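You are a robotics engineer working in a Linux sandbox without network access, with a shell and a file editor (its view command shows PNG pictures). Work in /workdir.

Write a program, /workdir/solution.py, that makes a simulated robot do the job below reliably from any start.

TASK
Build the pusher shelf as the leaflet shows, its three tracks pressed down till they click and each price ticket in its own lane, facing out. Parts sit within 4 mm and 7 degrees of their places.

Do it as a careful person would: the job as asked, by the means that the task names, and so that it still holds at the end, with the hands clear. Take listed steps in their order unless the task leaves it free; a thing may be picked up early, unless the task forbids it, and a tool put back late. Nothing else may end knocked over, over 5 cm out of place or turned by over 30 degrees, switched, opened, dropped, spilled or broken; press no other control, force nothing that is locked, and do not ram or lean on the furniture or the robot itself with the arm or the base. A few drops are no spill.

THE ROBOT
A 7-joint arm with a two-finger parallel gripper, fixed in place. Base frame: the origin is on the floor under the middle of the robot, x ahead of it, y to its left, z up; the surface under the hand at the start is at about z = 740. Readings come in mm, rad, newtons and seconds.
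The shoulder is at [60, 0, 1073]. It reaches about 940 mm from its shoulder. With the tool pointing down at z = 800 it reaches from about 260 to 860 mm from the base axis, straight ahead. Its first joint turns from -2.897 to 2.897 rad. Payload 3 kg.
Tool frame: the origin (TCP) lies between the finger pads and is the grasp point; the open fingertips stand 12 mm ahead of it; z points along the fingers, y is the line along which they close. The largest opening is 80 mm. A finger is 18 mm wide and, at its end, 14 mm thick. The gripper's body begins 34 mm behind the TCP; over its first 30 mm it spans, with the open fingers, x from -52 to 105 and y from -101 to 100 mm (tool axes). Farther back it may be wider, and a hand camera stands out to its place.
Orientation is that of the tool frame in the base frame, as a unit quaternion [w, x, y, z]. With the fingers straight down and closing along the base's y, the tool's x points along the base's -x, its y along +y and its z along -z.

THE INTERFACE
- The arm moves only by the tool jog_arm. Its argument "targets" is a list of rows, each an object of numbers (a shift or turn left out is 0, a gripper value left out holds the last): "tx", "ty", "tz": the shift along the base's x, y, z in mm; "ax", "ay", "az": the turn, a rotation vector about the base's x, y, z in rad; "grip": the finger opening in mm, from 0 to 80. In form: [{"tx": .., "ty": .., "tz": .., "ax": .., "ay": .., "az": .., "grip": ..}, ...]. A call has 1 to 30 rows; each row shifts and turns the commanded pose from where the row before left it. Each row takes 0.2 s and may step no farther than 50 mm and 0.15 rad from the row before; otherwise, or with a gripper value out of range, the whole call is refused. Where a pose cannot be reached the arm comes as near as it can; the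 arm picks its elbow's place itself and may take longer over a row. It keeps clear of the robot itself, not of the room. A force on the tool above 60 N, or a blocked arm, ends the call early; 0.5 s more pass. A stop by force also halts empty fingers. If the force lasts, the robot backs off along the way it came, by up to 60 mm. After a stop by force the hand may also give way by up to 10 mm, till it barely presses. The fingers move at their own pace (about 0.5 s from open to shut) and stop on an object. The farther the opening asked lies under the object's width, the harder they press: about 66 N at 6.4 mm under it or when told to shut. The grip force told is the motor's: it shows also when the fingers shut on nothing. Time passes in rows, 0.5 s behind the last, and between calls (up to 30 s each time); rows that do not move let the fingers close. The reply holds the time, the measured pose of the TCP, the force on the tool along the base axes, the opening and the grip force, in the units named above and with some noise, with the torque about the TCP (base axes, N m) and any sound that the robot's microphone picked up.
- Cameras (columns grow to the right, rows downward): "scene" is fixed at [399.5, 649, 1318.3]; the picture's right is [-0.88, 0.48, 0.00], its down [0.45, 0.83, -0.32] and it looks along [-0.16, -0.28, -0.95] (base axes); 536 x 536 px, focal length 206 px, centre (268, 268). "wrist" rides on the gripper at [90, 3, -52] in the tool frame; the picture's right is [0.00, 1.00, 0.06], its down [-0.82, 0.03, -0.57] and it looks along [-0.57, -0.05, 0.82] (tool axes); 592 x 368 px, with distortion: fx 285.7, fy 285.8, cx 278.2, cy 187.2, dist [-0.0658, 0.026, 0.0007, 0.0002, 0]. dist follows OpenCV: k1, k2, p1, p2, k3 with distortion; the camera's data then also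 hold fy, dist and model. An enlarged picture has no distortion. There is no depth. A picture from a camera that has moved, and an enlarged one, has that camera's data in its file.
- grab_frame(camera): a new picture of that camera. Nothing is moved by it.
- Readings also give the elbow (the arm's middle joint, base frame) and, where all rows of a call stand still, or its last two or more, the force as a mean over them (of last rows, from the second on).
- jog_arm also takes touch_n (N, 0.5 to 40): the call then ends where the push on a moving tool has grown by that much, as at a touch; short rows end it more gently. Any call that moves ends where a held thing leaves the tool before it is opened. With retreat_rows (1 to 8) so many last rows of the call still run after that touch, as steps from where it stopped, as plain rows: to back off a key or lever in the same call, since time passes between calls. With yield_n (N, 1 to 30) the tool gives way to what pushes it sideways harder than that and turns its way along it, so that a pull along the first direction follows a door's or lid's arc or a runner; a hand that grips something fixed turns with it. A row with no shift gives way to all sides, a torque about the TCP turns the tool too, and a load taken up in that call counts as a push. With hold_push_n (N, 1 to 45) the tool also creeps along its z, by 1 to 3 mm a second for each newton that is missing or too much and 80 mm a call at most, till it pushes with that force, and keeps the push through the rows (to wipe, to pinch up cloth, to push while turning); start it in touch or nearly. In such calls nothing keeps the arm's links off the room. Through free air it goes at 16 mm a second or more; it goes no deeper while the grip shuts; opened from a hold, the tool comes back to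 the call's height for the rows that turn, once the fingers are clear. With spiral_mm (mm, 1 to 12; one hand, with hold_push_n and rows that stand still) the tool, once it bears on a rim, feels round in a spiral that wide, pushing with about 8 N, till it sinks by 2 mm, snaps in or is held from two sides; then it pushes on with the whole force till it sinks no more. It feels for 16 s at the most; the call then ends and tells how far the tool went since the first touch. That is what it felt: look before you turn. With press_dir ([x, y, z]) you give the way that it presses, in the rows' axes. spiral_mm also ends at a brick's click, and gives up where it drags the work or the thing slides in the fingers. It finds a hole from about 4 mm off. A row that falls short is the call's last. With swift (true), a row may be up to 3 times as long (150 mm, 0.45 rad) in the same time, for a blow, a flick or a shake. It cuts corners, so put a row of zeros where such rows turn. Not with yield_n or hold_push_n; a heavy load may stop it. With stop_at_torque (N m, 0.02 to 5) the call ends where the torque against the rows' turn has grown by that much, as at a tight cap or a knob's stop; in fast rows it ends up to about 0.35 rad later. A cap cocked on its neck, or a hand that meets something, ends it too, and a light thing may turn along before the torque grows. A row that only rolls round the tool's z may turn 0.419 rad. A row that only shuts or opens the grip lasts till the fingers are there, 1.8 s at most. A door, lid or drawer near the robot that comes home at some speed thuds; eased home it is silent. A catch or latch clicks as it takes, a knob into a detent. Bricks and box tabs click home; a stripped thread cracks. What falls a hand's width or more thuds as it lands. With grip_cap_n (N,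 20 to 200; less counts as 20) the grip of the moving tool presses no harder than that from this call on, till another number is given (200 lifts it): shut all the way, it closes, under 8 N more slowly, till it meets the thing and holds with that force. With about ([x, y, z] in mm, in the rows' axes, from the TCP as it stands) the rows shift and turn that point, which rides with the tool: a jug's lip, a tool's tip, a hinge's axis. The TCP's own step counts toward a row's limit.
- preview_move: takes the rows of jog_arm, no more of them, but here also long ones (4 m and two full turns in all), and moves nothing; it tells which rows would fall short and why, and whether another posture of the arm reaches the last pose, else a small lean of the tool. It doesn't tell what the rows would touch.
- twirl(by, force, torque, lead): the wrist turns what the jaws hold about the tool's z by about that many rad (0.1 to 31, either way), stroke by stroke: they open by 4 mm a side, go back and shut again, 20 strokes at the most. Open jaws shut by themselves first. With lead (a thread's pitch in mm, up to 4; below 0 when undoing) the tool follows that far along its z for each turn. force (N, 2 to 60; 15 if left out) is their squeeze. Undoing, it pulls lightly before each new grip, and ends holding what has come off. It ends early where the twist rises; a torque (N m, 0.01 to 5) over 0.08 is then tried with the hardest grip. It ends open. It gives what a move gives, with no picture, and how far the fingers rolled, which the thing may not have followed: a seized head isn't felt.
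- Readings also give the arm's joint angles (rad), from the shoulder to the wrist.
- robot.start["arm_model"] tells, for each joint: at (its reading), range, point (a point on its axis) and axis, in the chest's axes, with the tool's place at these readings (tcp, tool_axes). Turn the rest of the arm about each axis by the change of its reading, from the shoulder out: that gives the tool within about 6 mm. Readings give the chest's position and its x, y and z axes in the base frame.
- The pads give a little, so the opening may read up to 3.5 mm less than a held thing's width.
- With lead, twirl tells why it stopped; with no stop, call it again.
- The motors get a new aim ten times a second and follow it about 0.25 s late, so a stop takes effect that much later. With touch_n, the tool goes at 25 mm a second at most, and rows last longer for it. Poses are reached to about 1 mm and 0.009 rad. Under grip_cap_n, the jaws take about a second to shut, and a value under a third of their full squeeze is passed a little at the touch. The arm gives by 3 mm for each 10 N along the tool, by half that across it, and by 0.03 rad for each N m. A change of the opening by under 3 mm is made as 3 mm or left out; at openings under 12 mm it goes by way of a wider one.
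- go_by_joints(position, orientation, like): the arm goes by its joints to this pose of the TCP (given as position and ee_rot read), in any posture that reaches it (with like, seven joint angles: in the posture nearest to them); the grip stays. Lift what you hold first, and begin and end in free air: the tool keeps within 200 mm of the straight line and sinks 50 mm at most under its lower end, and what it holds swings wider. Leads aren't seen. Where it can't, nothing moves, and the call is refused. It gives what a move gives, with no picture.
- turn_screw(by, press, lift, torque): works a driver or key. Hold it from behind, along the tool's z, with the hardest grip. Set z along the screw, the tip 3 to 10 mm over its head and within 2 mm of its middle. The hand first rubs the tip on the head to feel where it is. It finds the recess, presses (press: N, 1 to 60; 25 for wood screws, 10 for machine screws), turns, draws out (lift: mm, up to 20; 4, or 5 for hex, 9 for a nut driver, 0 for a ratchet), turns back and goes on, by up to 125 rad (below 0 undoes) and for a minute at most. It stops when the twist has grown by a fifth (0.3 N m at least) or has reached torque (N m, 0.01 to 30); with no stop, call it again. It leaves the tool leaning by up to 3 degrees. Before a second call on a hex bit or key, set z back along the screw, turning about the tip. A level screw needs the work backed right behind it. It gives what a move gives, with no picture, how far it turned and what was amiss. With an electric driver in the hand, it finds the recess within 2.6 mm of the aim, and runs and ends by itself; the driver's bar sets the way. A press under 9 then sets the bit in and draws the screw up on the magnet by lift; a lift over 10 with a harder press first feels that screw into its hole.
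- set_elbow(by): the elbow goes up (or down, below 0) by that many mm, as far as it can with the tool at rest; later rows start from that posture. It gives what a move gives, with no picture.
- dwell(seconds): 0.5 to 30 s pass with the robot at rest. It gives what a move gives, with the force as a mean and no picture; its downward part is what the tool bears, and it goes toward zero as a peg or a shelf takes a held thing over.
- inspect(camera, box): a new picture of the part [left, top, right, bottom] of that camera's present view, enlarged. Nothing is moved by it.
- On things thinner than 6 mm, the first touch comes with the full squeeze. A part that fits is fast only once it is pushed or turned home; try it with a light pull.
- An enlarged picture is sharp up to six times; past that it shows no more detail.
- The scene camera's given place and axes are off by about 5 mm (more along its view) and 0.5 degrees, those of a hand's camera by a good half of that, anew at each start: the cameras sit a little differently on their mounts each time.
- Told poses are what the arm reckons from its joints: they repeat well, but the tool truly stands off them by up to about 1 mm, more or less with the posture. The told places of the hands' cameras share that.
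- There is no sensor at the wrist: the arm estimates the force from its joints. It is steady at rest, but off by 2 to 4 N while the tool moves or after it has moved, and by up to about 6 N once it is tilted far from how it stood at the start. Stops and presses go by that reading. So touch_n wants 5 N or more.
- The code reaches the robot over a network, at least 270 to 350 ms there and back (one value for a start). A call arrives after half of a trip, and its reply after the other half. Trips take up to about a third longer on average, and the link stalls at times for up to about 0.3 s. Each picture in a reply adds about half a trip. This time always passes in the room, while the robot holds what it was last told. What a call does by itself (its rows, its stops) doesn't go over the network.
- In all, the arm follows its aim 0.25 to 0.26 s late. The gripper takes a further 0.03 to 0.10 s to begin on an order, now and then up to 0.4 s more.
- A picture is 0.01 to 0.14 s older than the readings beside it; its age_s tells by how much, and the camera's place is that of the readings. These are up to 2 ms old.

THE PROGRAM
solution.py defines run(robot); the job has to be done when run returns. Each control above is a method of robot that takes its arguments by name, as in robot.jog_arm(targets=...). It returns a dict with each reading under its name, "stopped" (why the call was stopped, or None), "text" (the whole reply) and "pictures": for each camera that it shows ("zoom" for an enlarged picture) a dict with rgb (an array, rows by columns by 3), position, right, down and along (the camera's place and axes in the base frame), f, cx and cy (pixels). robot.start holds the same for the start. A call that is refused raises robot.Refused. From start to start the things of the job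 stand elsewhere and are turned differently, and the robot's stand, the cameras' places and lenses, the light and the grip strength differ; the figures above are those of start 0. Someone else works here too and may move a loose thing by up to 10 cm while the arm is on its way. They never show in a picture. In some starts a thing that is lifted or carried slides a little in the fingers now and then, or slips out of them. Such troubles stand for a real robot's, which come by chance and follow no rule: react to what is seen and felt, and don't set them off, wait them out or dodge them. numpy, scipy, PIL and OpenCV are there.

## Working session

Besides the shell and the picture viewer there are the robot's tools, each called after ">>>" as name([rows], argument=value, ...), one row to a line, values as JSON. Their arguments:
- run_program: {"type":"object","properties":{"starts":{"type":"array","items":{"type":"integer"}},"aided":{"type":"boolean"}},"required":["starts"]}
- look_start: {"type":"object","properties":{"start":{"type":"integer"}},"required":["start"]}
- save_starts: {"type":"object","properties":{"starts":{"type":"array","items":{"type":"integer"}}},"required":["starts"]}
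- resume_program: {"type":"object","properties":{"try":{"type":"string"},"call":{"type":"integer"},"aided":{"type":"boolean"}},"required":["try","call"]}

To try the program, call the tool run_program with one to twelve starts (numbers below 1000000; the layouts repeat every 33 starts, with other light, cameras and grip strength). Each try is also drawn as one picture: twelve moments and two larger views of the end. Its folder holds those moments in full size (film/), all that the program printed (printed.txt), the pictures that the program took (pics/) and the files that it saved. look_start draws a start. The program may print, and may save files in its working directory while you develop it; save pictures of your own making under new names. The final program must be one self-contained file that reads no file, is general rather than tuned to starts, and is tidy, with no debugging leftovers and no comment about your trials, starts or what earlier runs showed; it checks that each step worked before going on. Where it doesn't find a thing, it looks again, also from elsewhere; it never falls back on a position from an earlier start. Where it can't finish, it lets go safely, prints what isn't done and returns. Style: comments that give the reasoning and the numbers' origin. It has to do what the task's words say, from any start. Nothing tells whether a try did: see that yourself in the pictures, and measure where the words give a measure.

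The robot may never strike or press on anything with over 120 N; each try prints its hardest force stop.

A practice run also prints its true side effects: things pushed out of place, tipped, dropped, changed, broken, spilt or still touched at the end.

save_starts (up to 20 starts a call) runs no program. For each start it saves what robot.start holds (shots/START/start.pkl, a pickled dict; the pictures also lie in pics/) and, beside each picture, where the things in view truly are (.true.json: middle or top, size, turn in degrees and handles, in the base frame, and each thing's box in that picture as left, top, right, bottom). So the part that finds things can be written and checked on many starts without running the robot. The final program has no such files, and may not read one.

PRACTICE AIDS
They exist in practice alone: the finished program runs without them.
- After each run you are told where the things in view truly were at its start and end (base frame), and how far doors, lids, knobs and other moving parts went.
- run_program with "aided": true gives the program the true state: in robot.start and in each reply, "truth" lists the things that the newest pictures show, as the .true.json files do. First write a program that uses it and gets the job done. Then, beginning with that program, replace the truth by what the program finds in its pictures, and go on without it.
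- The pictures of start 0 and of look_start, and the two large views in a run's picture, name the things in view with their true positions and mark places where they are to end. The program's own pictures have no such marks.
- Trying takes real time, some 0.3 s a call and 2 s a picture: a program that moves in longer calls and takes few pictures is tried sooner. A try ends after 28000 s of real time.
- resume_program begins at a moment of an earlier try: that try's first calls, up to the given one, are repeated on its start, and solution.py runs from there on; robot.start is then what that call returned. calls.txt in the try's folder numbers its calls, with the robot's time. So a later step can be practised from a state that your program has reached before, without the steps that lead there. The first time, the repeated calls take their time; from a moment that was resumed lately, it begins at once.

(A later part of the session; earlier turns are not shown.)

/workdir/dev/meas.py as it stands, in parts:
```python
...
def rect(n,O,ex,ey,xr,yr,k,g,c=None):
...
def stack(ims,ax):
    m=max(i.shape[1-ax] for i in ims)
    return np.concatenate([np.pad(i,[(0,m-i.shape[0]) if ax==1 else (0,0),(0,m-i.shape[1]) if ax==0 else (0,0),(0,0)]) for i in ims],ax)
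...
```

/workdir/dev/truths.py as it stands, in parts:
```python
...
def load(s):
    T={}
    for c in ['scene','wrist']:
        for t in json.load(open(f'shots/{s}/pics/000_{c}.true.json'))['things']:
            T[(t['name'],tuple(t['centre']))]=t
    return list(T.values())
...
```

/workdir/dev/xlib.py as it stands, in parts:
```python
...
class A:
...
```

View /workdir/pics/m.jpg

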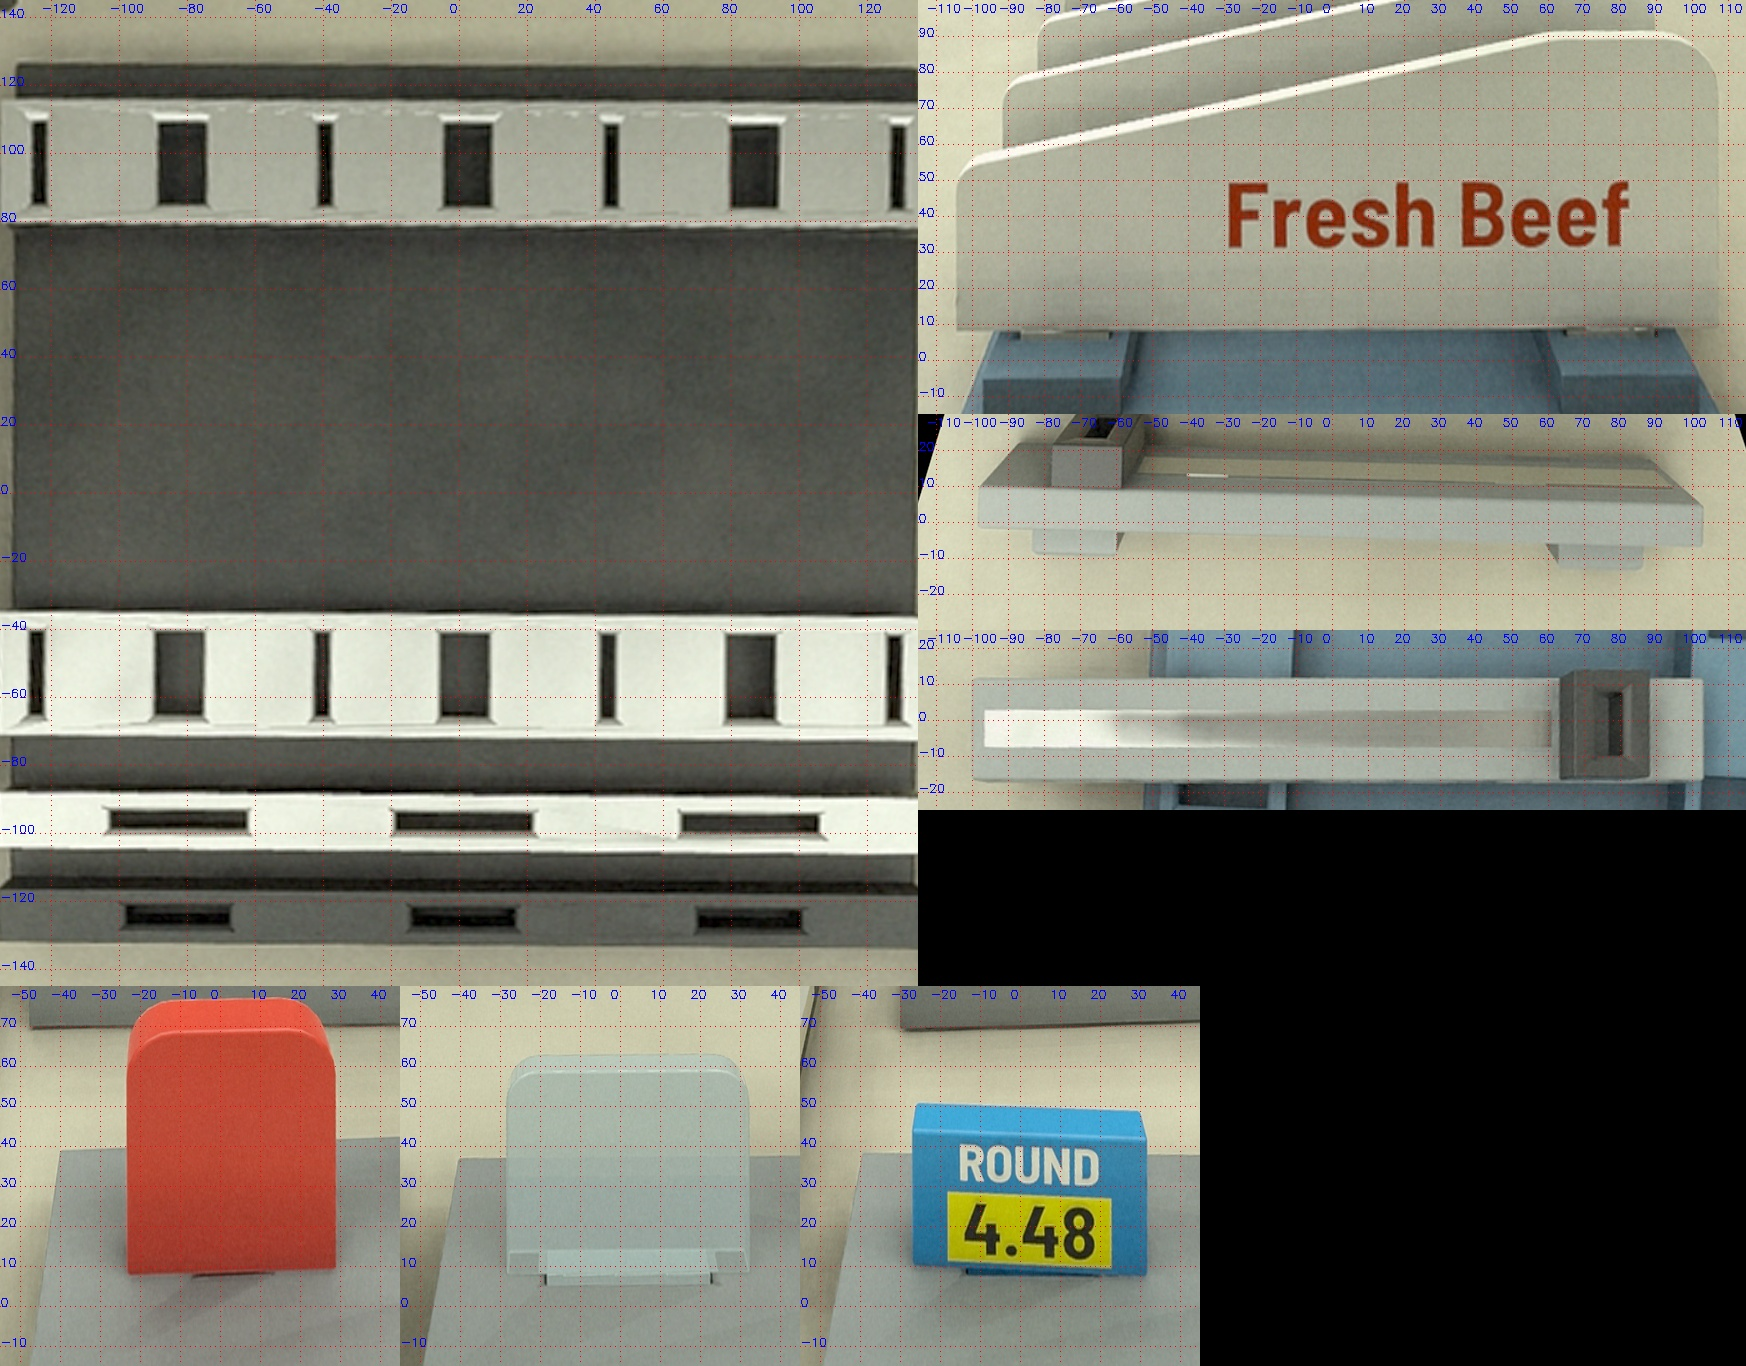

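```bash
cd /workdir; df -h . | tail -1; mkdir -p src; cat > src/a_geom.py <<'E'
import itertools

import cv2
import numpy as np
from scipy.ndimage import maximum_filter1d
from scipy.optimize import least_squares
from scipy.spatial import ConvexHull
from scipy.spatial.transform import Rotation

# ----------------------------------------------------------------------------
# Poses: 4 x 4 matrices, lengths in mm. Angles are in degrees, except in
# rotation vectors and joint readings.
# ----------------------------------------------------------------------------

X, Y, Z = np.eye(3)


def pose(position=(0, 0, 0), axes=None):
    T = np.eye(4)
    T[:3, 3] = position
    if axes is not None:
        T[:3, :3] = axes
    return T


def shift(x=0.0, y=0.0, z=0.0):
    return pose((x, y, z))


def turn(axis, degrees, about=(0, 0, 0)):
    R = Rotation.from_rotvec(unit(axis) * np.radians(degrees)).as_matrix()
    return pose(about - R @ about, R)


def from_twist(twist):
    return pose(twist[:3], Rotation.from_rotvec(twist[3:]).as_matrix())


def nudged(T, twist):
    """T shifted and turned about its own origin, along the outer frame's axes."""
    return pose(T[:3, 3] + twist[:3], Rotation.from_rotvec(twist[3:]).as_matrix() @ T[:3, :3])


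def twist_between(A, B):
    """The twist for which nudged(A, twist) is B."""
    return np.r_[B[:3, 3] - A[:3, 3], Rotation.from_matrix(B[:3, :3] @ A[:3, :3].T).as_rotvec()]


def apart(A, B):
    """Distance and angle between two poses."""
    twist = twist_between(A, B)
    return norm(twist[:3]), np.degrees(norm(twist[3:]))


def inv(T):
    return pose(-T[:3, :3].T @ T[:3, 3], T[:3, :3].T)


def carry(T, points):
    return np.asarray(points, float) @ T[:3, :3].T + T[:3, 3]


def norm(v):
    return np.linalg.norm(v, axis=-1)


def unit(v):
    v = np.asarray(v, float)
    return v / np.maximum(norm(v), 1e-9)[..., None]


def heading(v):
    return np.degrees(np.arctan2(v[1], v[0]))


def angle(a, b):
    return np.degrees(np.arccos(np.clip(unit(a) @ unit(b), -1, 1)))


# ----------------------------------------------------------------------------
# Shapes
# ----------------------------------------------------------------------------

def box(xs, ys, zs):
    """Corners of a box; a single number stands for plus and minus that much."""
    spans = [(-s, s) if np.isscalar(s) else s for s in (xs, ys, zs)]
    return np.array(list(itertools.product(*spans)), float)


def plate(outline, half):
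    """Corners of a plate with an (x, z) outline and a thickness along y."""
    return np.array([(x, y, z) for x, z in outline for y in (-half, half)], float)


def arc(x, z, radius, start, end):
    a = np.radians(np.linspace(start, end, 4))
    return list(zip(x + radius * np.cos(a), z + radius * np.sin(a)))


def rounded_plate(half_width, foot, top, radius, half):
    x, z = half_width - radius, top - radius
    corners = arc(x, z, radius, 0, 90) + arc(-x, z, radius, 90, 180)
    return plate(corners + [(-half_width, foot), (half_width, foot)], half)


def hull_edges(corners):
    """Rows of (one end, other end, normals of the two faces that meet there)."""
    hull = ConvexHull(corners)
    normals = hull.equations[:, :3]
    for i, neighbours in enumerate(hull.neighbors):
        for k, j in enumerate(neighbours):
            if i < j and normals[i] @ normals[j] < 0.9999:
                a, b = corners[np.delete(hull.simplices[i], k)]
                yield a, b, normals[i], normals[j]


class Shape:
    """A union of convex solids, with the edges that a camera can see of it.

    Edges are cut into short pieces, so that a piece may be hidden by itself.
    Where `marks` are given they replace the solids' edges: they are borders of
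    white against black, as (end, end, the way they face, the way to the black).
    """

    def __init__(self, solids, scale=1.0, marks=None, piece=16.0):
        self.solids = [scale * s for s in solids]
        self.corners = np.vstack(self.solids)
        self.centre = (self.corners.min(0) + self.corners.max(0)) / 2
        self.radius = norm(self.corners - self.centre).max()
        self.planes = [np.unique(ConvexHull(s).equations.round(6), axis=0) for s in self.solids]
        self.marked = marks is not None
        pieces = []
        for a, b, n1, n2 in marks or [e for s in solids for e in hull_edges(s)]:
            cuts = scale * np.linspace(a, b, int(np.ceil(norm(np.subtract(b, a)) / piece)) + 1)
            pieces += [(p, q, n1, n2) for p, q in zip(cuts, cuts[1:])]
        self.edges = np.array(pieces, float)

    def distance(self, points):
        """Distance of points from the shape: below 0 inside, too short off a corner."""
        return np.min([(points @ p[:, :3].T + p[:, 3]).max(-1) for p in self.planes], axis=0)

    def hides(self, points, eye, margin):
        """Which lines of sight from the points to the eye cross the shape, grown by margin."""
        hidden = np.zeros(len(points), bool)
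        for planes in self.planes:
            here = points @ planes[:, :3].T + planes[:, 3] - margin
            there = planes[:, :3] @ eye + planes[:, 3] - margin
            with np.errstate(divide="ignore", invalid="ignore"):
                crossing = here / (here - there)
            enter = np.where(here > 0, np.where(there > 0, 2, crossing), 0).max(1)
            leave = np.where((here <= 0) & (there > 0), crossing, 1).min(1)
            hidden |= enter < leave
        return hidden


E
cat > src/c_fit.py <<'E'
# ----------------------------------------------------------------------------
# Pictures, and fitting a shape's edges to them
# ----------------------------------------------------------------------------

class View:
    """A picture without distortion, and the camera that took it.

    `mounts` maps each camera to the correction of its told pose. It is shared by
    all views, so that a calibration also improves the pictures taken before it.
    `screens` are the (shape, pose) pairs of the robot that were in the way.
    """

    def __init__(self, picture, camera, mounts, screens=()):
        self.rgb = np.asarray(picture["rgb"], np.float32)
        # On a log scale an edge counts the same in light and in shade; the 25
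        # grey levels keep the grain of black things from counting as edges.
        self.log = np.log(cv2.GaussianBlur(self.rgb, (0, 0), 0.6) + 25)
        self.f = picture["f"]
        self.centre = np.array([picture["cx"], picture["cy"]]) - 0.5
        self.size = np.array(self.rgb.shape[1::-1])
        axes = np.column_stack([picture["right"], picture["down"], picture["along"]])
        self.told = pose(picture["position"], Rotation.from_matrix(axes).as_matrix())
        self.camera, self.mounts, self.screens = camera, mounts, list(screens)

    @property
    def pose(self):
        return self.told @ self.mounts[self.camera]

    @property
    def eye(self):
        return self.pose[:3, 3]

    def project(self, points):
        local = carry(inv(self.pose), points)
        pixels = self.centre + self.f * local[..., :2] / np.maximum(local[..., 2:], 1.0)
        return np.where(local[..., 2:] > 1.0, pixels, -1e4)

    def inside(self, pixels, border=2):
        return np.all((pixels >= border) & (pixels <= self.size - 1 - border), axis=-1)

    def sees(self, points, others=()):
        """Which points lie in the picture with nothing known in front of them."""
        seen = self.inside(self.project(points))
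        eye = self.eye
        rays = unit(points - eye)
        for shape, T in [*self.screens, *others]:
            near = seen & (norm(np.cross(rays, carry(T, shape.centre) - eye)) < shape.radius + 2)
            if near.any():
                back = inv(T)
                seen[near] = ~shape.hides(carry(back, points[near]), carry(back, eye), 0.6)
        return seen

    def colours(self, points):
        return sample(self.rgb, self.project(points))


def sample(image, pixels):
    """The image at any array of (column, row) places."""
    flat = pixels.reshape(-1, 2).astype(np.float32)
    # OpenCV takes maps of under 32768 rows and columns only.
    grid = np.pad(flat, ((0, 1024 - len(flat) % 1024), (0, 0))).reshape(-1, 1024, 2)
    values = cv2.remap(image, grid, None, cv2.INTER_LINEAR, borderMode=cv2.BORDER_REPLICATE)
    return values.reshape(-1, *image.shape[2:])[:len(flat)].reshape(pixels.shape[:-1] + image.shape[2:])


def visible_edges(shape, T, eye):
    """The edge pieces that show from the eye (base frame), and how much each counts."""
    a, b, n1, n2 = shape.edges.transpose(1, 0, 2)
    eye = carry(inv(T), eye)
    sight = unit(eye - (a + b) / 2)
    face1, face2 = np.sum(sight * n1, 1), np.sum(sight * n2, 1)
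    if shape.marked:
        weight = 1.0 * (face1 > 0.03)
    else:
        # An outline nearly always shows, a sharp crease mostly, a blunt one hardly.
        crease = (face1 > 0) & (face2 > 0) & (np.sum(n1 * n2, 1) < 0.5)
        weight = 1.0 * ((face1 > 0) != (face2 > 0)) + 0.5 * crease
        for share in (0.2, 0.8):
            weight[shape.hides(a + share * (b - a), eye, -0.15)] = 0
    edges = shape.edges[weight > 0] @ T[:3, :3].T
    edges[:, :2] += T[:3, 3]
    return edges, weight[weight > 0]


class EdgeScan:
    """For each visible edge piece of a shape, the picture's edges that run beside it.

    middle: the piece's middle; across: the direction across it in the picture;
    gain: pixels that it moves that way for each mm along the base's axes;
    offsets, strengths: where the strongest edges lie (pixels), and how clear (0 to 1).
    """
    KEPT = 6

    def __init__(self, shape, T, view, reach, others=()):
        edges, weight = visible_edges(shape, T, view.eye)
        a, b = edges[:, 0], edges[:, 1]
        length = norm(view.project(b) - view.project(a))
        keep = (length > 2) & view.sees(0.85 * a + 0.15 * b, others) & view.sees(0.15 * a + 0.85 * b, others)
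        edges, a, b = edges[keep], a[keep], b[keep]
        self.view = view
        self.weight = weight[keep] * np.minimum(length[keep] / 8, 1) * np.minimum(norm(b - a) / 8, 1)
        self.middle = (a + b) / 2
        self.pixel = view.project(self.middle)
        along = view.project(b) - view.project(a)
        self.across = unit(along) @ [[0, 1], [-1, 0]]
        moves = view.project(self.middle[:, None] + 0.1 * np.eye(3)) - self.pixel[:, None]
        self.gain = 10 * np.sum(moves * self.across[:, None], 2)
        self.offsets = self.strengths = np.zeros((0, self.KEPT))
        if len(edges):
            to_black = np.sign(np.sum(self.gain * edges[:, 3], 1)) if shape.marked else None
            self._scan(along, min(int(reach * np.median(norm(self.gain))) + 5, 70), to_black)

    def _scan(self, along, half, to_black):
        steps = np.arange(-half, half + 0.1, 0.5)
        places = (self.pixel[:, None, None] + steps[:, None, None] * self.across[:, None, None]
                  + np.linspace(-0.38, 0.38, 7)[:, None] * along[:, None, None])
        # The mean along the piece takes out grain, and edges that only cross it.
        profile = sample(self.view.log, places).mean(2)
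        slope = profile[:, 2:] - profile[:, :-2]
        if to_black is None:
            slope, faint = norm(slope) / np.sqrt(3), 0.015
        else:
            slope, faint = np.maximum(-slope.mean(2) * to_black[:, None], 0), 0.08
        before, here, after = slope[:, :-2], slope[:, 1:-1], slope[:, 2:]
        # Sharpening leaves weak echoes within three pixels of a strong edge.
        peak = (here > before) & (here >= after) & (here > 0.3 * maximum_filter1d(here, 13, axis=1))
        strength = np.where(peak, here ** 2 / (here ** 2 + faint ** 2), 0)
        offset = steps[2:-2] + 0.25 * np.clip((after - before) / np.maximum(2 * here - before - after, 1e-6), -1, 1)
        best = np.argsort(-strength, axis=1)[:, :self.KEPT]
        self.offsets = np.take_along_axis(offset, best, 1)
        self.strengths = np.take_along_axis(strength, best, 1)


def match_edges(moved, offsets, strengths, tolerance):
    """For pieces moved by so many pixels: the best edge's offset, and how well it agrees."""
    agreement = strengths / (1 + ((offsets - moved[..., None]) / tolerance[:, None]) ** 2) ** 2
    best = agreement.argmax(-1)
    return offsets[np.arange(len(offsets)), best], agreement.max(-1)


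class Fit:
    """A pose, the share of its visible edges that the pictures bear out, and their amount."""

    def __init__(self, T, quality=0.0, amount=0.0):
        self.pose, self.quality, self.amount = T, quality, amount


def fit(shape, guess, views, spread, others=(), frame=None):
    """The pose near the guess at which the shape's edges lie on the pictures' edges.

    spread: how far off the guess may be, as (mm, mm, mm, deg, deg, deg) along and
    about the axes of `frame` (by default the base's axes at the shape's centre).
    Parallel edges make many local optima, so the first round starts from a cloud
    of poses; two more rounds polish its winner.
    """
    if frame is None:
        frame = pose(carry(guess, shape.centre))
    spread = np.r_[spread[:3], np.radians(spread[3:])]
    lever = shape.radius + norm(carry(guess, shape.centre) - frame[:3, 3])
    cloud = np.random.default_rng(0).normal(0, 0.7, (500, 6))
    cloud[0] = 0
    state, result = np.zeros(6), Fit(guess)
    for reach, starts in ((1.5 * (spread[:3].max() + lever * spread[3:].max()), cloud), (1, cloud[:1]), (0, cloud[:1])):
        scans = [EdgeScan(shape, result.pose, view, reach, others) for view in views]
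        middle, gain, weight, offsets, strengths = (
            np.concatenate([getattr(s, name) for s in scans]).astype(np.float32)
            for name in ("middle", "gain", "weight", "offsets", "strengths"))
        if weight.sum() < 2:
            return Fit(guess)
        gain = gain @ frame[:3, :3]
        slope = (np.c_[gain, np.cross(carry(inv(frame), middle), gain)] * spread).astype(np.float32)
        # Edges are good to about a pixel, shapes and camera poses to half a mm.
        fine = np.hypot(1.3, 0.8 * norm(gain)).astype(np.float32)
        steps = starts.astype(np.float32)
        rough = np.hypot(fine, 0.5 * norm(slope)) if len(steps) > 1 else 1.5 * fine
        scores = match_edges(steps @ slope.T, offsets, strengths, rough)[1] @ weight
        steps = steps[np.argsort(-scores)[:40]]
        for tolerance in np.geomspace(rough, fine, 6):
            aims, agreement = match_edges(steps @ slope.T, offsets, strengths, tolerance)
            trust = 3 * weight * agreement / tolerance ** 2
            normal = (slope.T * trust[:, None]) @ slope + np.eye(6)
            steps = np.linalg.solve(normal, ((trust * aims) @ slope - state)[..., None])[..., 0]
        scores = match_edges(steps @ slope.T, offsets, strengths, fine)[1] @ weight
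        best = np.argmax(scores - 0.5 * norm(state + steps) ** 2)
        state = state + steps[best]
        result = Fit(frame @ from_twist(state * spread) @ inv(frame) @ guess,
                     scores[best] / weight.sum(), weight.sum())
    return result


E
cat > dev/viz.py <<'E'
import cv2,numpy as np
def overlay(S,view,items,k=2,crop=None,others=()):
    im=cv2.resize(view.rgb[:,:,::-1].astype('u1'),None,fx=k,fy=k,interpolation=cv2.INTER_CUBIC)
    allp=[]
    for it in items:
        shape,T=it[:2]; col=it[2] if len(it)>2 else (0,255,0)
        e,w=S.visible_edges(shape,T,view.eye)
        if not len(e): continue
        ok=view.sees((e[:,0]+e[:,1])/2,others)
        for a,b in zip(view.project(.85*e[ok,0]+.15*e[ok,1]),view.project(.85*e[ok,1]+.15*e[ok,0])):
            if min(a.min(),b.min())<-2000: continue
            cv2.line(im,tuple((((a+.5)*k-.5)*16).astype(int).tolist()),tuple((((b+.5)*k-.5)*16).astype(int).tolist()),col,1,cv2.LINE_AA,4); allp+=[a*k,b*k]
    if crop and allp:
        lo=np.maximum(np.min(allp,0)-crop,0).astype(int); hi=(np.max(allp,0)+crop).astype(int); im=im[lo[1]:hi[1],lo[0]:hi[0]]
    return im[::-1,::-1].copy() if view.camera=='wrist' else im
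def grid(ims,cols,w,h,out,labels=None):
    o=[]
    for n,i in enumerate(ims):
        s=min(w/i.shape[1],h/i.shape[0]); i=cv2.resize(i,(max(1,int(i.shape[1]*s)),max(1,int(i.shape[0]*s))),interpolation=cv2.INTER_AREA if s<1 else cv2.INTER_CUBIC)
        if i.ndim==2: i=np.dstack([i]*3)
        i=np.pad(i,((0,h-i.shape[0]),(0,w-i.shape[1]),(0,0)))
        if labels: cv2.putText(i,str(labels[n]),(3,14),0,.5,(0,0,0),3); cv2.putText(i,str(labels[n]),(3,14),0,.5,(0,255,255),1)
        o.append(i)
    while len(o)%cols: o.append(o[0]*0)
    cv2.imwrite(out,np.vstack([np.hstack(o[i:i+cols]) for i in range(0,len(o),cols)]))
E
cat src/a_geom.py src/c_fit.py > dev/core0.py
cat > dev/dims.py <<'E'
import sys,pickle; sys.path.insert(0,'dev')
import core0 as S
from core0 import *
from viz import *
np.set_printoptions(precision=2,suppress=True,linewidth=170)
R='runs/006_start0/'
mounts={'wrist':np.eye(4)}
def V(n): return View(pickle.load(open(R+n+'.pkl','rb'))['pictures']['zoom'],'wrist',mounts)
def panshape(d,s):
    m=[]
    def hole(x,y,hx,hy):
        z=-d['ch']
        for n,t,hn,ht in ((X,Y,hx,hy),(-X,Y,hx,hy),(Y,X,hy,hx),(-Y,X,hy,hx)):
            c=np.array([x,y,z])+n*hn; m.append((c-t*ht,c+t*ht,unit(Z-n*1.2),-n))
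    p=84
    for y in (d['yf'],d['yr']):
        for i in (-1,0,1): hole(p*i,y,d['tx'],d['ty'])
        for i in (-1.5,-.5,.5,1.5): hole(p*i,y,d['dx'],d['dy'])
    for i in (-1,0,1): hole(p*i,d['ys'],d['sx'],d['sy']); hole(p*i,d['yt'],d['kx'],d['ky'])
    for y,h in ((d['yf'],d['rh']),(d['yr'],d['rh']),(d['ys'],d['sh'])):
        for sg in (-1,1):
            m.append(((-130,y+sg*h,0),(130,y+sg*h,0),-sg*Y,sg*Y))
            m.append(((-130,y+sg*h,-d['H']),(130,y+sg*h,-d['H']),unit(sg*Y-.35*Z),sg*Y))
            m.append(((sg*d['W'],y-7,0),(sg*d['W'],y+7,0),-sg*X,sg*X))
    sh=Shape([box(136,132,(-20,0))],s,marks=m,piece=1000); return sh
d0=dict(ch=2.5,yr=96,tx=7.5,ty=12.5,dx=2.5,dy=12.5,ys=-97,sx=20.5,sy=3,yt=-125,kx=15.5,ky=3,rh=18,sh=8.5,H=12,W=136)
keys=list(d0)
names=[f'p{i}' for i in range(8)]+[f'pz{i}' for i in range(6)]
views=[V(n) for n in names]; told=[v.told.copy() for v in views]
x=np.r_[444,353,765,-49,1.053,0,0,np.zeros(6),[d0[k] for k in keys],np.zeros(6*len(views))]
nk=len(keys)
def setx(x):
    mounts['wrist']=from_twist(np.r_[x[7:10],np.radians(x[10:13])])
    d=dict(zip(keys,x[13:13+nk]),yf=-54)
    for v,t,e in zip(views,told,x[13+nk:].reshape(-1,6)): v.told=nudged(t,np.r_[e[:3],np.radians(e[3:])])
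    return panshape(d,x[4]),pose(x[:3])@turn(X,x[5])@turn(Y,x[6])@turn(Z,x[3])
for it in range(4):
    sh,T=setx(x); obs=[]
    for v in views:
        f=fit(sh,T,[v],(4,4,2,.3,.3,1) if it==0 else (1,1,.5,.1,.1,.2))
        sc=EdgeScan(sh,f.pose,v,1); aim,ag=match_edges(np.zeros(len(sc.middle)),sc.offsets,sc.strengths,np.full(len(sc.middle),3. if it<2 else 1.5))
        mids=carry(f.pose,sh.edges[:,:2].mean(1)); idx=np.argmin(norm(sc.middle[:,None]-mids),1)
        obs.append((v,idx,sc.pixel+aim[:,None]*sc.across,sc.across,np.sqrt(ag*sc.weight)))
    def res(x):
        sh,T=setx(x); mids=carry(T,sh.edges[:,:2].mean(1))
        r=[w*np.sum((v.project(mids[i])-p)*n,1)/.5 for v,i,p,n,w in obs]
        return np.concatenate(r+[x[7:10]/3,x[10:13]/.3,(x[13:13+nk]-[d0[k] for k in keys])/5,(x[13+nk:].reshape(-1,6)/[.3,.3,.3,.04,.04,.04]).ravel()])
    o=least_squares(res,x,max_nfev=5); x=o.x
    print(np.sqrt(np.mean(o.fun**2))*.5,x[:13],x[4])
print({k:round(float(v),2) for k,v in zip(keys,x[13:])}); print(x[13+nk:].reshape(-1,6).T)
sh,T=setx(x); pickle.dump(mounts,open('dev/mounts0.pkl','wb'))
E
time python3 dev/dims.py
```

```text
/dev/vda        252G  1.5G   80G   2% /
0.2606844852063857 [445.63 354.32 765.54 -49.39   1.05  -0.06  -0.01   1.45   1.56   2.2    0.04   0.12   0.04] 1.0523515096969929
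0.25241772860392275 [445.63 354.31 765.46 -49.39   1.05  -0.07   0.01   1.46   1.5    2.29   0.03   0.12   0.05] 1.0522529341333557
0.22369371081715092 [445.64 354.32 765.56 -49.39   1.05  -0.07   0.01   1.45   1.5    2.25   0.02   0.12   0.04] 1.0521710673443834
0.21964261838564708 [445.65 354.32 765.61 -49.39   1.05  -0.07   0.01   1.43   1.51   2.21   0.02   0.13   0.05] 1.0521639363027677
{'ch': 1.93, 'yr': 96.0, 'tx': 7.17, 'ty': 12.3, 'dx': 2.09, 'dy': 12.28, 'ys': -97.01, 'sx': 20.16, 'sy': 2.67, 'yt': -124.97, 'kx': 15.3, 'ky': 2.92, 'rh': 18.14, 'sh': 8.35, 'H': 11.13, 'W': 136.7}
[[-0.01 -0.08 -0.04  0.09 -0.03 -0.02  0.03 -0.03  0.1  -0.11 -0.04  0.03  0.03  0.07]
 [-0.15  0.01 -0.05  0.05  0.01 -0.04  0.01  0.09  0.05  0.13  0.01 -0.11 -0.06  0.05]
 [ 0.13  0.17  0.23  0.09 -0.28 -0.03  0.02  0.11 -0.06  0.04 -0.17 -0.32  0.01  0.07]
 [-0.02  0.02  0.01  0.01  0.01  0.    0.01  0.01  0.    0.01 -0.   -0.01 -0.    0.  ]
 [ 0.   -0.01  0.01 -0.01  0.    0.   -0.    0.   -0.01  0.01  0.    0.    0.01 -0.01]
 [-0.    0.   -0.01 -0.    0.02 -0.    0.01  0.   -0.   -0.01  0.01 -0.   -0.    0.  ]]
real	0m7.714s
user	0m8.853s
sys	0m0.232s
```

```bash
cd /workdir; cat > dev/dims2.py <<'E'
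import sys,pickle; sys.path.insert(0,'dev')
import core0 as S
from core0 import *
from viz import *
np.set_printoptions(precision=2,suppress=True,linewidth=170)
R='runs/006_start0/'
mounts=pickle.load(open('dev/mounts0.pkl','rb')); s=1.0522
def V(n): return View(pickle.load(open((R if '/' not in n else '')+n+'.pkl','rb'))['pictures']['zoom'],'wrist',mounts)
ims=[]
def go(name,solids,d0,insts,show=1,tiltsig=3):
    keys=list(d0); d=np.array([d0[k] for k in keys],float); di=d.copy()
    Ts=[T for T,_ in insts]; VV=[[V(n) for n in ns] for _,ns in insts]
    for it in range(4):
        sh=Shape(solids(**dict(zip(keys,d))),s); obs=[]; Q=[]
        # each piece's middle as a blend of two corners
        mid=sh.edges[:,:2].mean(1); C=sh.corners; W=np.zeros((len(mid),len(C))); k=0; off=0
        for so in sh.solids:
            for a,b,_,_ in hull_edges(so/s):
                a=a*s;b=b*s
                n=int(np.ceil(norm(b/s-a/s)/16-1e-9)); ia=off+np.argmin(norm(so-a)); ib=off+np.argmin(norm(so-b))
                while k<len(mid) and abs(norm(mid[k]-a)+norm(mid[k]-b)-norm(a-b))<1e-7:
                    t=norm(mid[k]-a)/norm(b-a); W[k,ia]=1-t; W[k,ib]=t; k+=1
            off+=len(so)
        assert abs(W@C-mid).max()<1e-4
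        for j,views in enumerate(VV):
            f=fit(sh,Ts[j],views,(3,3,2,tiltsig,tiltsig,3) if it==0 else (1,1,1,tiltsig/3,tiltsig/3,1)); Ts[j]=f.pose; Q.append(f.quality)
            for v in views:
                sc=EdgeScan(sh,f.pose,v,3); aim,ag=match_edges(np.zeros(len(sc.middle)),sc.offsets,sc.strengths,np.full(len(sc.middle),[5,3,2,1.5][it]))
                if not len(aim): continue
                idx=np.argmin(norm(sc.middle[:,None]-carry(f.pose,mid)),1)
                obs.append((j,v,idx,sc.pixel+aim[:,None]*sc.across,sc.across,np.sqrt(ag*sc.weight)))
        def res(x):
            m=W@(s*np.vstack(solids(**dict(zip(keys,x[:len(keys)]))))); tw=x[len(keys):].reshape(-1,6)
            return np.concatenate([w*np.sum((v.project(carry(nudged(Ts[j],tw[j]),m[i]))-p)*n,1) for j,v,i,p,n,w in obs]+[(x[:len(keys)]-di)/6,(tw/[5,5,5,.02*tiltsig,.02*tiltsig,.1]).ravel()])
        o=least_squares(res,np.r_[d,np.zeros(6*len(Ts))],max_nfev=5,loss='cauchy'); d=o.x[:len(keys)]
        Ts=[nudged(T,t) for T,t in zip(Ts,o.x[len(keys):].reshape(-1,6))]
    print(name,np.round(Q,2),{k:round(float(v),2) for k,v in zip(keys,d)})
    for T in Ts: print('   ',T[:3,3],Rotation.from_matrix(T[:3,:3]).as_euler('ZXY',degrees=True))
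    sh=Shape(solids(**dict(zip(keys,d))),s)
    for v in VV[0][:show]: ims.append(overlay(S,v,[(sh,Ts[0])],crop=20))
    return Ts
def P(x,y,z,a): return pose((x,y,z))@turn(Z,a)
go('track',lambda w,L,h,sw,s0,s1,st,pw,p0,p1,pd:[box(w,L,(0,h)),box(sw,(s0,s1),(h,st)),box(pw,(p0,p1),(-pd,0)),box(pw,(-p1,-p0),(-pd,0))],
   dict(w=14,L=100,h=11,sw=13,s0=62,s1=82,st=25.5,pw=7,p0=63,p1=87,pd=10),
   [(P(81,780,755,125)@turn(Y,-90)@shift(z=-7.7),['t2','t0','t1','t3','runs/005_start0/t1']),(P(133,640,768-8,-45),['u0','u1','u2','runs/005_start0/t2'])])
go('div',lambda f,r,top,kx,low,R1,R2,t:[plate(arc(f-R1,top-R1,R1,0,90)+[(kx,top)]+arc(-f+R2,low-R2,R2,102,180)+[(-f,0),(f,0)],t)],
   dict(f=105,r=0,top=81,kx=58,low=45,R1=18,R2=7,t=2),[(P(327,496,760,222),['d0','d1','d2','d3','p0','p1','p2','p3'])])
for n,p,a,d in [('pa',(579,164),-54,dict(w=26,top=61,r=12,t=5)),('st',(659,251),-55,dict(w=30,top=51,r=8,t=2.5)),('ti',(476,94),-57,dict(w=29,top=35,r=2,t=4))]:
    go(n,lambda w,top,r,t:[rounded_plate(w,0,top,r,t)],d,[(P(*p,761,a),[n+str(i) for i in range(4)])],show=n=='st')
go('holder',lambda L,w,h:[box(L,w,(-h,0))],dict(L=125,w=22,h=19),[(P(529,18,761,-55),['ho0','ho1','ho2','ho3','ti0','ti2','runs/005_start0/h1']),(P(635,90,761,-53),['ho0','ho1','ho2','ho3','pa0','pa2','runs/005_start0/h2']),(P(712,176,761,-55),['ho0','ho1','ho2','ho3','st0','st2','runs/005_start0/h3'])],tiltsig=.1)
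grid(ims,4,470,300,'pics/m.jpg')
import meas
c=pickle.load(open('runs/005_start0/r1.pkl','rb'))['pictures']['zoom']; v=View(c,'wrist',mounts); c['position']=v.eye; c['right'],c['down'],c['along']=v.pose[:3,:3].T
a=meas.rect('',[327,496,760],meas.d(-48),meas.d(42),(-320,40),(-120,120),2.2,20,c)
cv2.imwrite('pics/m.jpg',meas.stack([cv2.imread('pics/m.jpg'),a],0))
E
time python3 dev/dims2.py
```

```text
track [0.76 0.86] {'w': 13.9, 'L': 99.73, 'h': 11.38, 'sw': 13.72, 's0': 60.34, 's1': 81.81, 'st': 25.07, 'pw': 6.96, 'p0': 63.13, 'p1': 87.21, 'pd': 10.6}
    [ 78.18 784.87 754.21] [126.58   0.09 -90.25]
    [133.53 638.93 761.06] [-45.02  -0.35  -0.01]
div [0.57] {'f': 104.86, 'r': -0.0, 'top': 79.57, 'kx': 54.23, 'low': 47.15, 'R1': 17.6, 'R2': 7.39, 't': 2.13}
    [326.89 495.5  761.26] [-137.67    1.62   -0.02]
pa [0.92] {'w': 25.66, 'top': 59.06, 'r': 11.0, 't': 4.83}
    [579.08 163.15 762.34] [-53.74   0.04  -0.05]
st [0.86] {'w': 29.87, 'top': 49.62, 'r': 7.38, 't': 2.39}
    [658.52 250.84 761.81] [-54.81  -0.18  -0.13]
ti [0.89] {'w': 28.6, 'top': 33.9, 'r': -0.21, 't': 3.7}
    [475.59  93.28 761.25] [-57.35  -0.51  -0.24]
holder [0.47 0.58 0.59] {'L': 124.98, 'w': 22.36, 'h': 18.13}
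    [528.61  12.4  761.36] [-55.33  -0.18  -0.11]
    [631.3   89.42 761.62] [-52.98   0.07  -0.1 ]
    [708.23 176.28 761.29] [-54.7    0.33  -0.01]
real	0m3.507s
user	0m5.815s
sys	0m0.163s
```

View /workdir/pics/m.jpg

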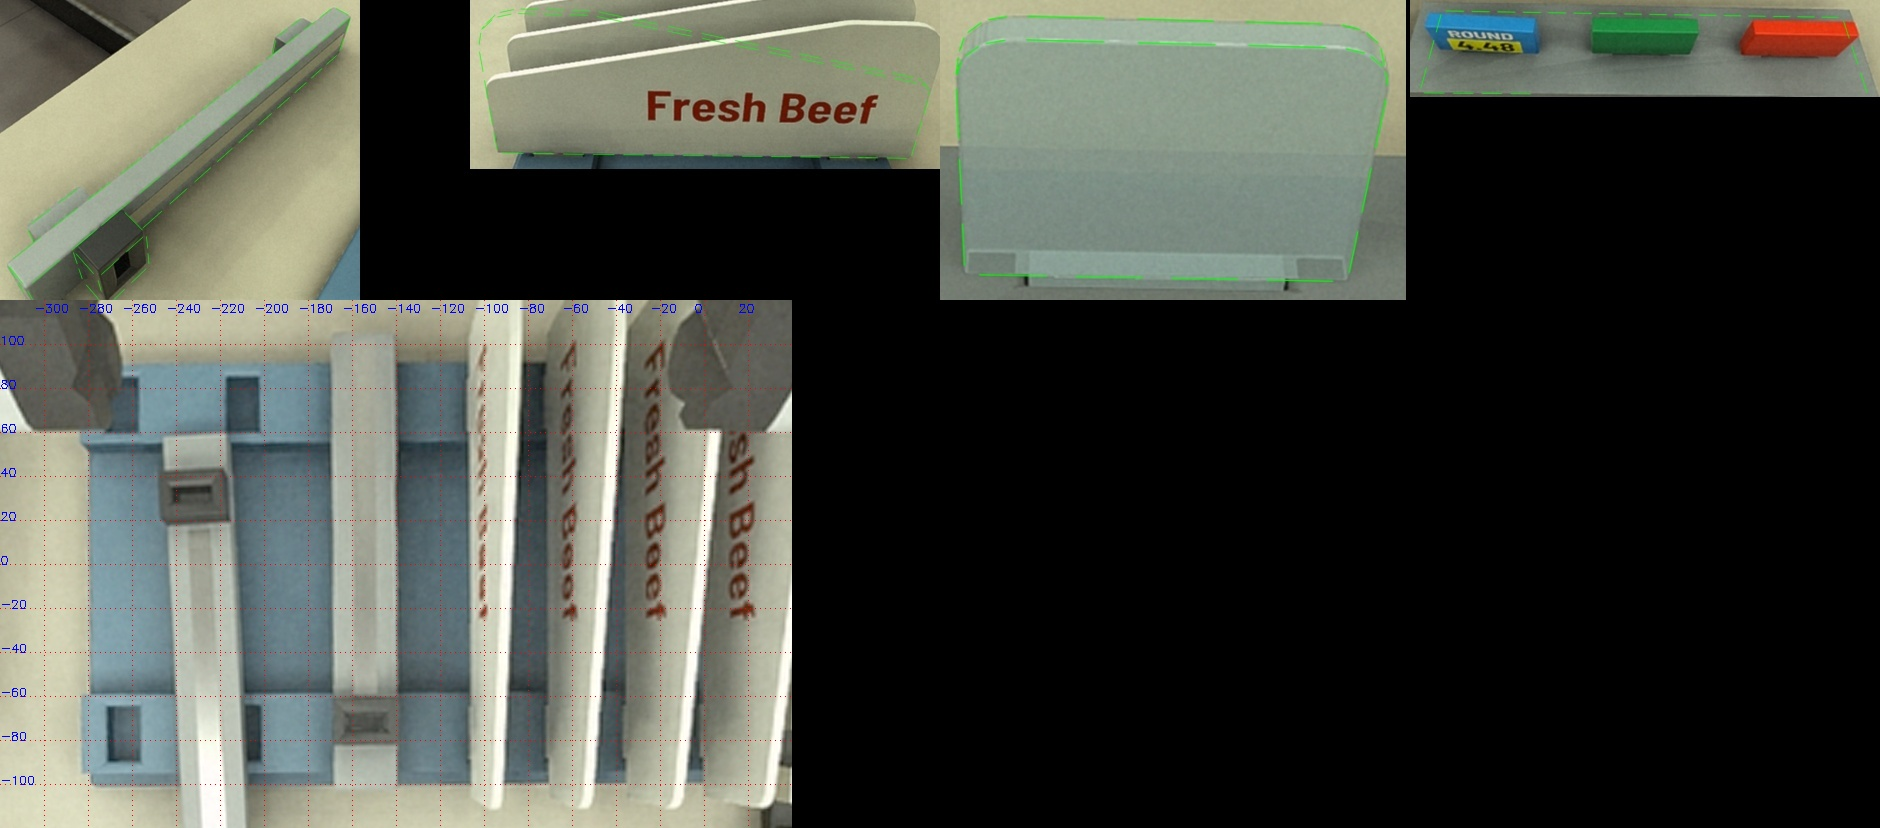

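```bash
cd /workdir; sed -i 's/P(327,496,760,222)/P(327,496,761,42)/; s/dict(L=125,w=22,h=19)/dict(L=128,w=27,h=20)/' dev/dims2.py; python3 dev/dims2.py | grep -A3 -E "^div|^holder" | grep -v -E "^pa|579"; python3 - <<'E'
import pickle,numpy as np
np.set_printoptions(precision=3,suppress=True)
for s in [1,2]:
    d=pickle.load(open(f'/workdir/shots/{s}/start.pkl','rb')); print(d['arm_model']['range'],d['chest position'])
E
grep -E "^(p[0-9]|pz|t[0-9])" runs/006_start0/printed.txt
```

```text
div [0.88] {'f': 104.61, 'r': 0.0, 'top': 79.8, 'kx': 59.52, 'low': 45.95, 'R1': 14.22, 'R2': 6.67, 't': 2.04}
    [326.68 495.39 761.03] [42.34 -0.    0.1 ]
--
holder [0.69 0.63 0.64] {'L': 128.13, 'w': 26.99, 'h': 18.7}
    [526.38  24.15 761.35] [-55.34  -0.27  -0.1 ]
    [632.55  95.96 762.21] [-52.99   0.14  -0.18]
    [710.11 182.38 760.7 ] [-54.62  -0.03   0.15]
[[-2.86234, 2.86234], [-1.72788, 1.72788], [-2.86234, 2.86234], [0.10472, 3.03687], [-2.86234, 2.86234], [-0.57596, 3.12414], [-3.64774, 2.07694]] [-0.0, -0.1, 1072.9]
[[-2.86234, 2.86234], [-1.72788, 1.72788], [-2.86234, 2.86234], [0.10472, 3.03687], [-2.86234, 2.86234], [-0.57596, 3.12414], [-3.64774, 2.07694]] [-0.1, 0.1, 1073.3]
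p0 [ 468.  390. 1004.] [ 0.2 -0.2  0.2] None [0.428, 0.407, 0.384, 1.676, -0.106, 1.524, 0.127] 2.5
p1 [356. 294. 984.] [ 0.3 -0.2  0.1] None [0.648, -0.34, 0.145, 2.73, 0.059, 0.576, 0.026] 5.8
p2 [477. 296. 999.] [-0.3  0.3  0.5] None [0.716, -0.021, -0.098, 2.292, -0.002, 0.869, -1.67] 9.7
p3 [ 407.  377. 1004.] [-0.   0.1  0.1] None [0.876, 0.035, 0.079, 2.211, -0.492, 1.061, -1.051] 12.1
p4 [411. 410. 999.] [-0.4  0.1 -0. ] None [2.117, 0.204, -1.283, 2.185, 0.243, 0.913, 1.543] 17.1
p5 [ 481.  329. 1004.] [0.  0.  0.2] None [1.262, 0.119, -0.737, 2.142, 0.579, 1.084, 1.058] 20.2
p6 [432. 328. 977.] [-0.7 -0.1  0.1] None [1.405, -0.157, -0.719, 2.604, -0.291, 0.314, -2.925] 27.2
p7 [ 431.  369. 1155.] [ 0.4 -0.1  0.4] None [0.97, 0.117, -0.211, 1.662, 0.04, 1.714, 0.04] 32.8
pz0 [359. 384. 934.] [ 0.2  0.6 -0.2] None [0.925, 0.241, -0.044, 2.08, 0.084, 1.25, 0.124] 35.1
pz1 [451. 278. 934.] [-0.5  1.1 -0.3] None [0.771, 0.229, -0.143, 2.103, -0.005, 1.244, -0.086] 37.7
pz2 [594. 403. 934.] [ 0.1 -0.3  0.2] None [0.717, 0.833, -0.101, 1.122, 0.04, 1.623, -0.087] 41.7
pz3 [502. 509. 934.] [ 0.7 -0.2  0.2] None [0.857, 0.853, -0.033, 1.082, 0.075, 1.637, 0.106] 44.2
pz4 [507. 129. 911.] [ 1.5 -0.7  0. ] None [-0.016, 0.108, 0.209, 2.372, 0.368, 0.873, -2.358] 49.2
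pz5 [325. 169. 911.] [ 0.6 -0.7 -0.6] None [1.541, -0.279, -0.789, 2.737, 2.438, -0.316, -2.482] 53.7
t0 [ 87. 757. 915.] [-0.4  0.1  0.5] None [0.901, 1.243, 1.222, 1.14, -1.121, 1.41, -0.234] 60.9
t1 [118. 713. 897.] [0.2 0.2 0.6] None [0.925, 0.71, 0.602, 1.745, -0.239, 0.545, -0.635] 63.6
t2 [ 64. 732. 908.] [-0.1  0.3  0. ] None [1.66, 0.663, -0.108, 1.585, 0.056, 0.726, 0.145] 66.4
t3 [ 31. 771. 908.] [-0.7  0.3 -0.4] None [2.079, 1.007, -0.709, 1.166, 0.466, 1.096, 1.1] 69.2
```

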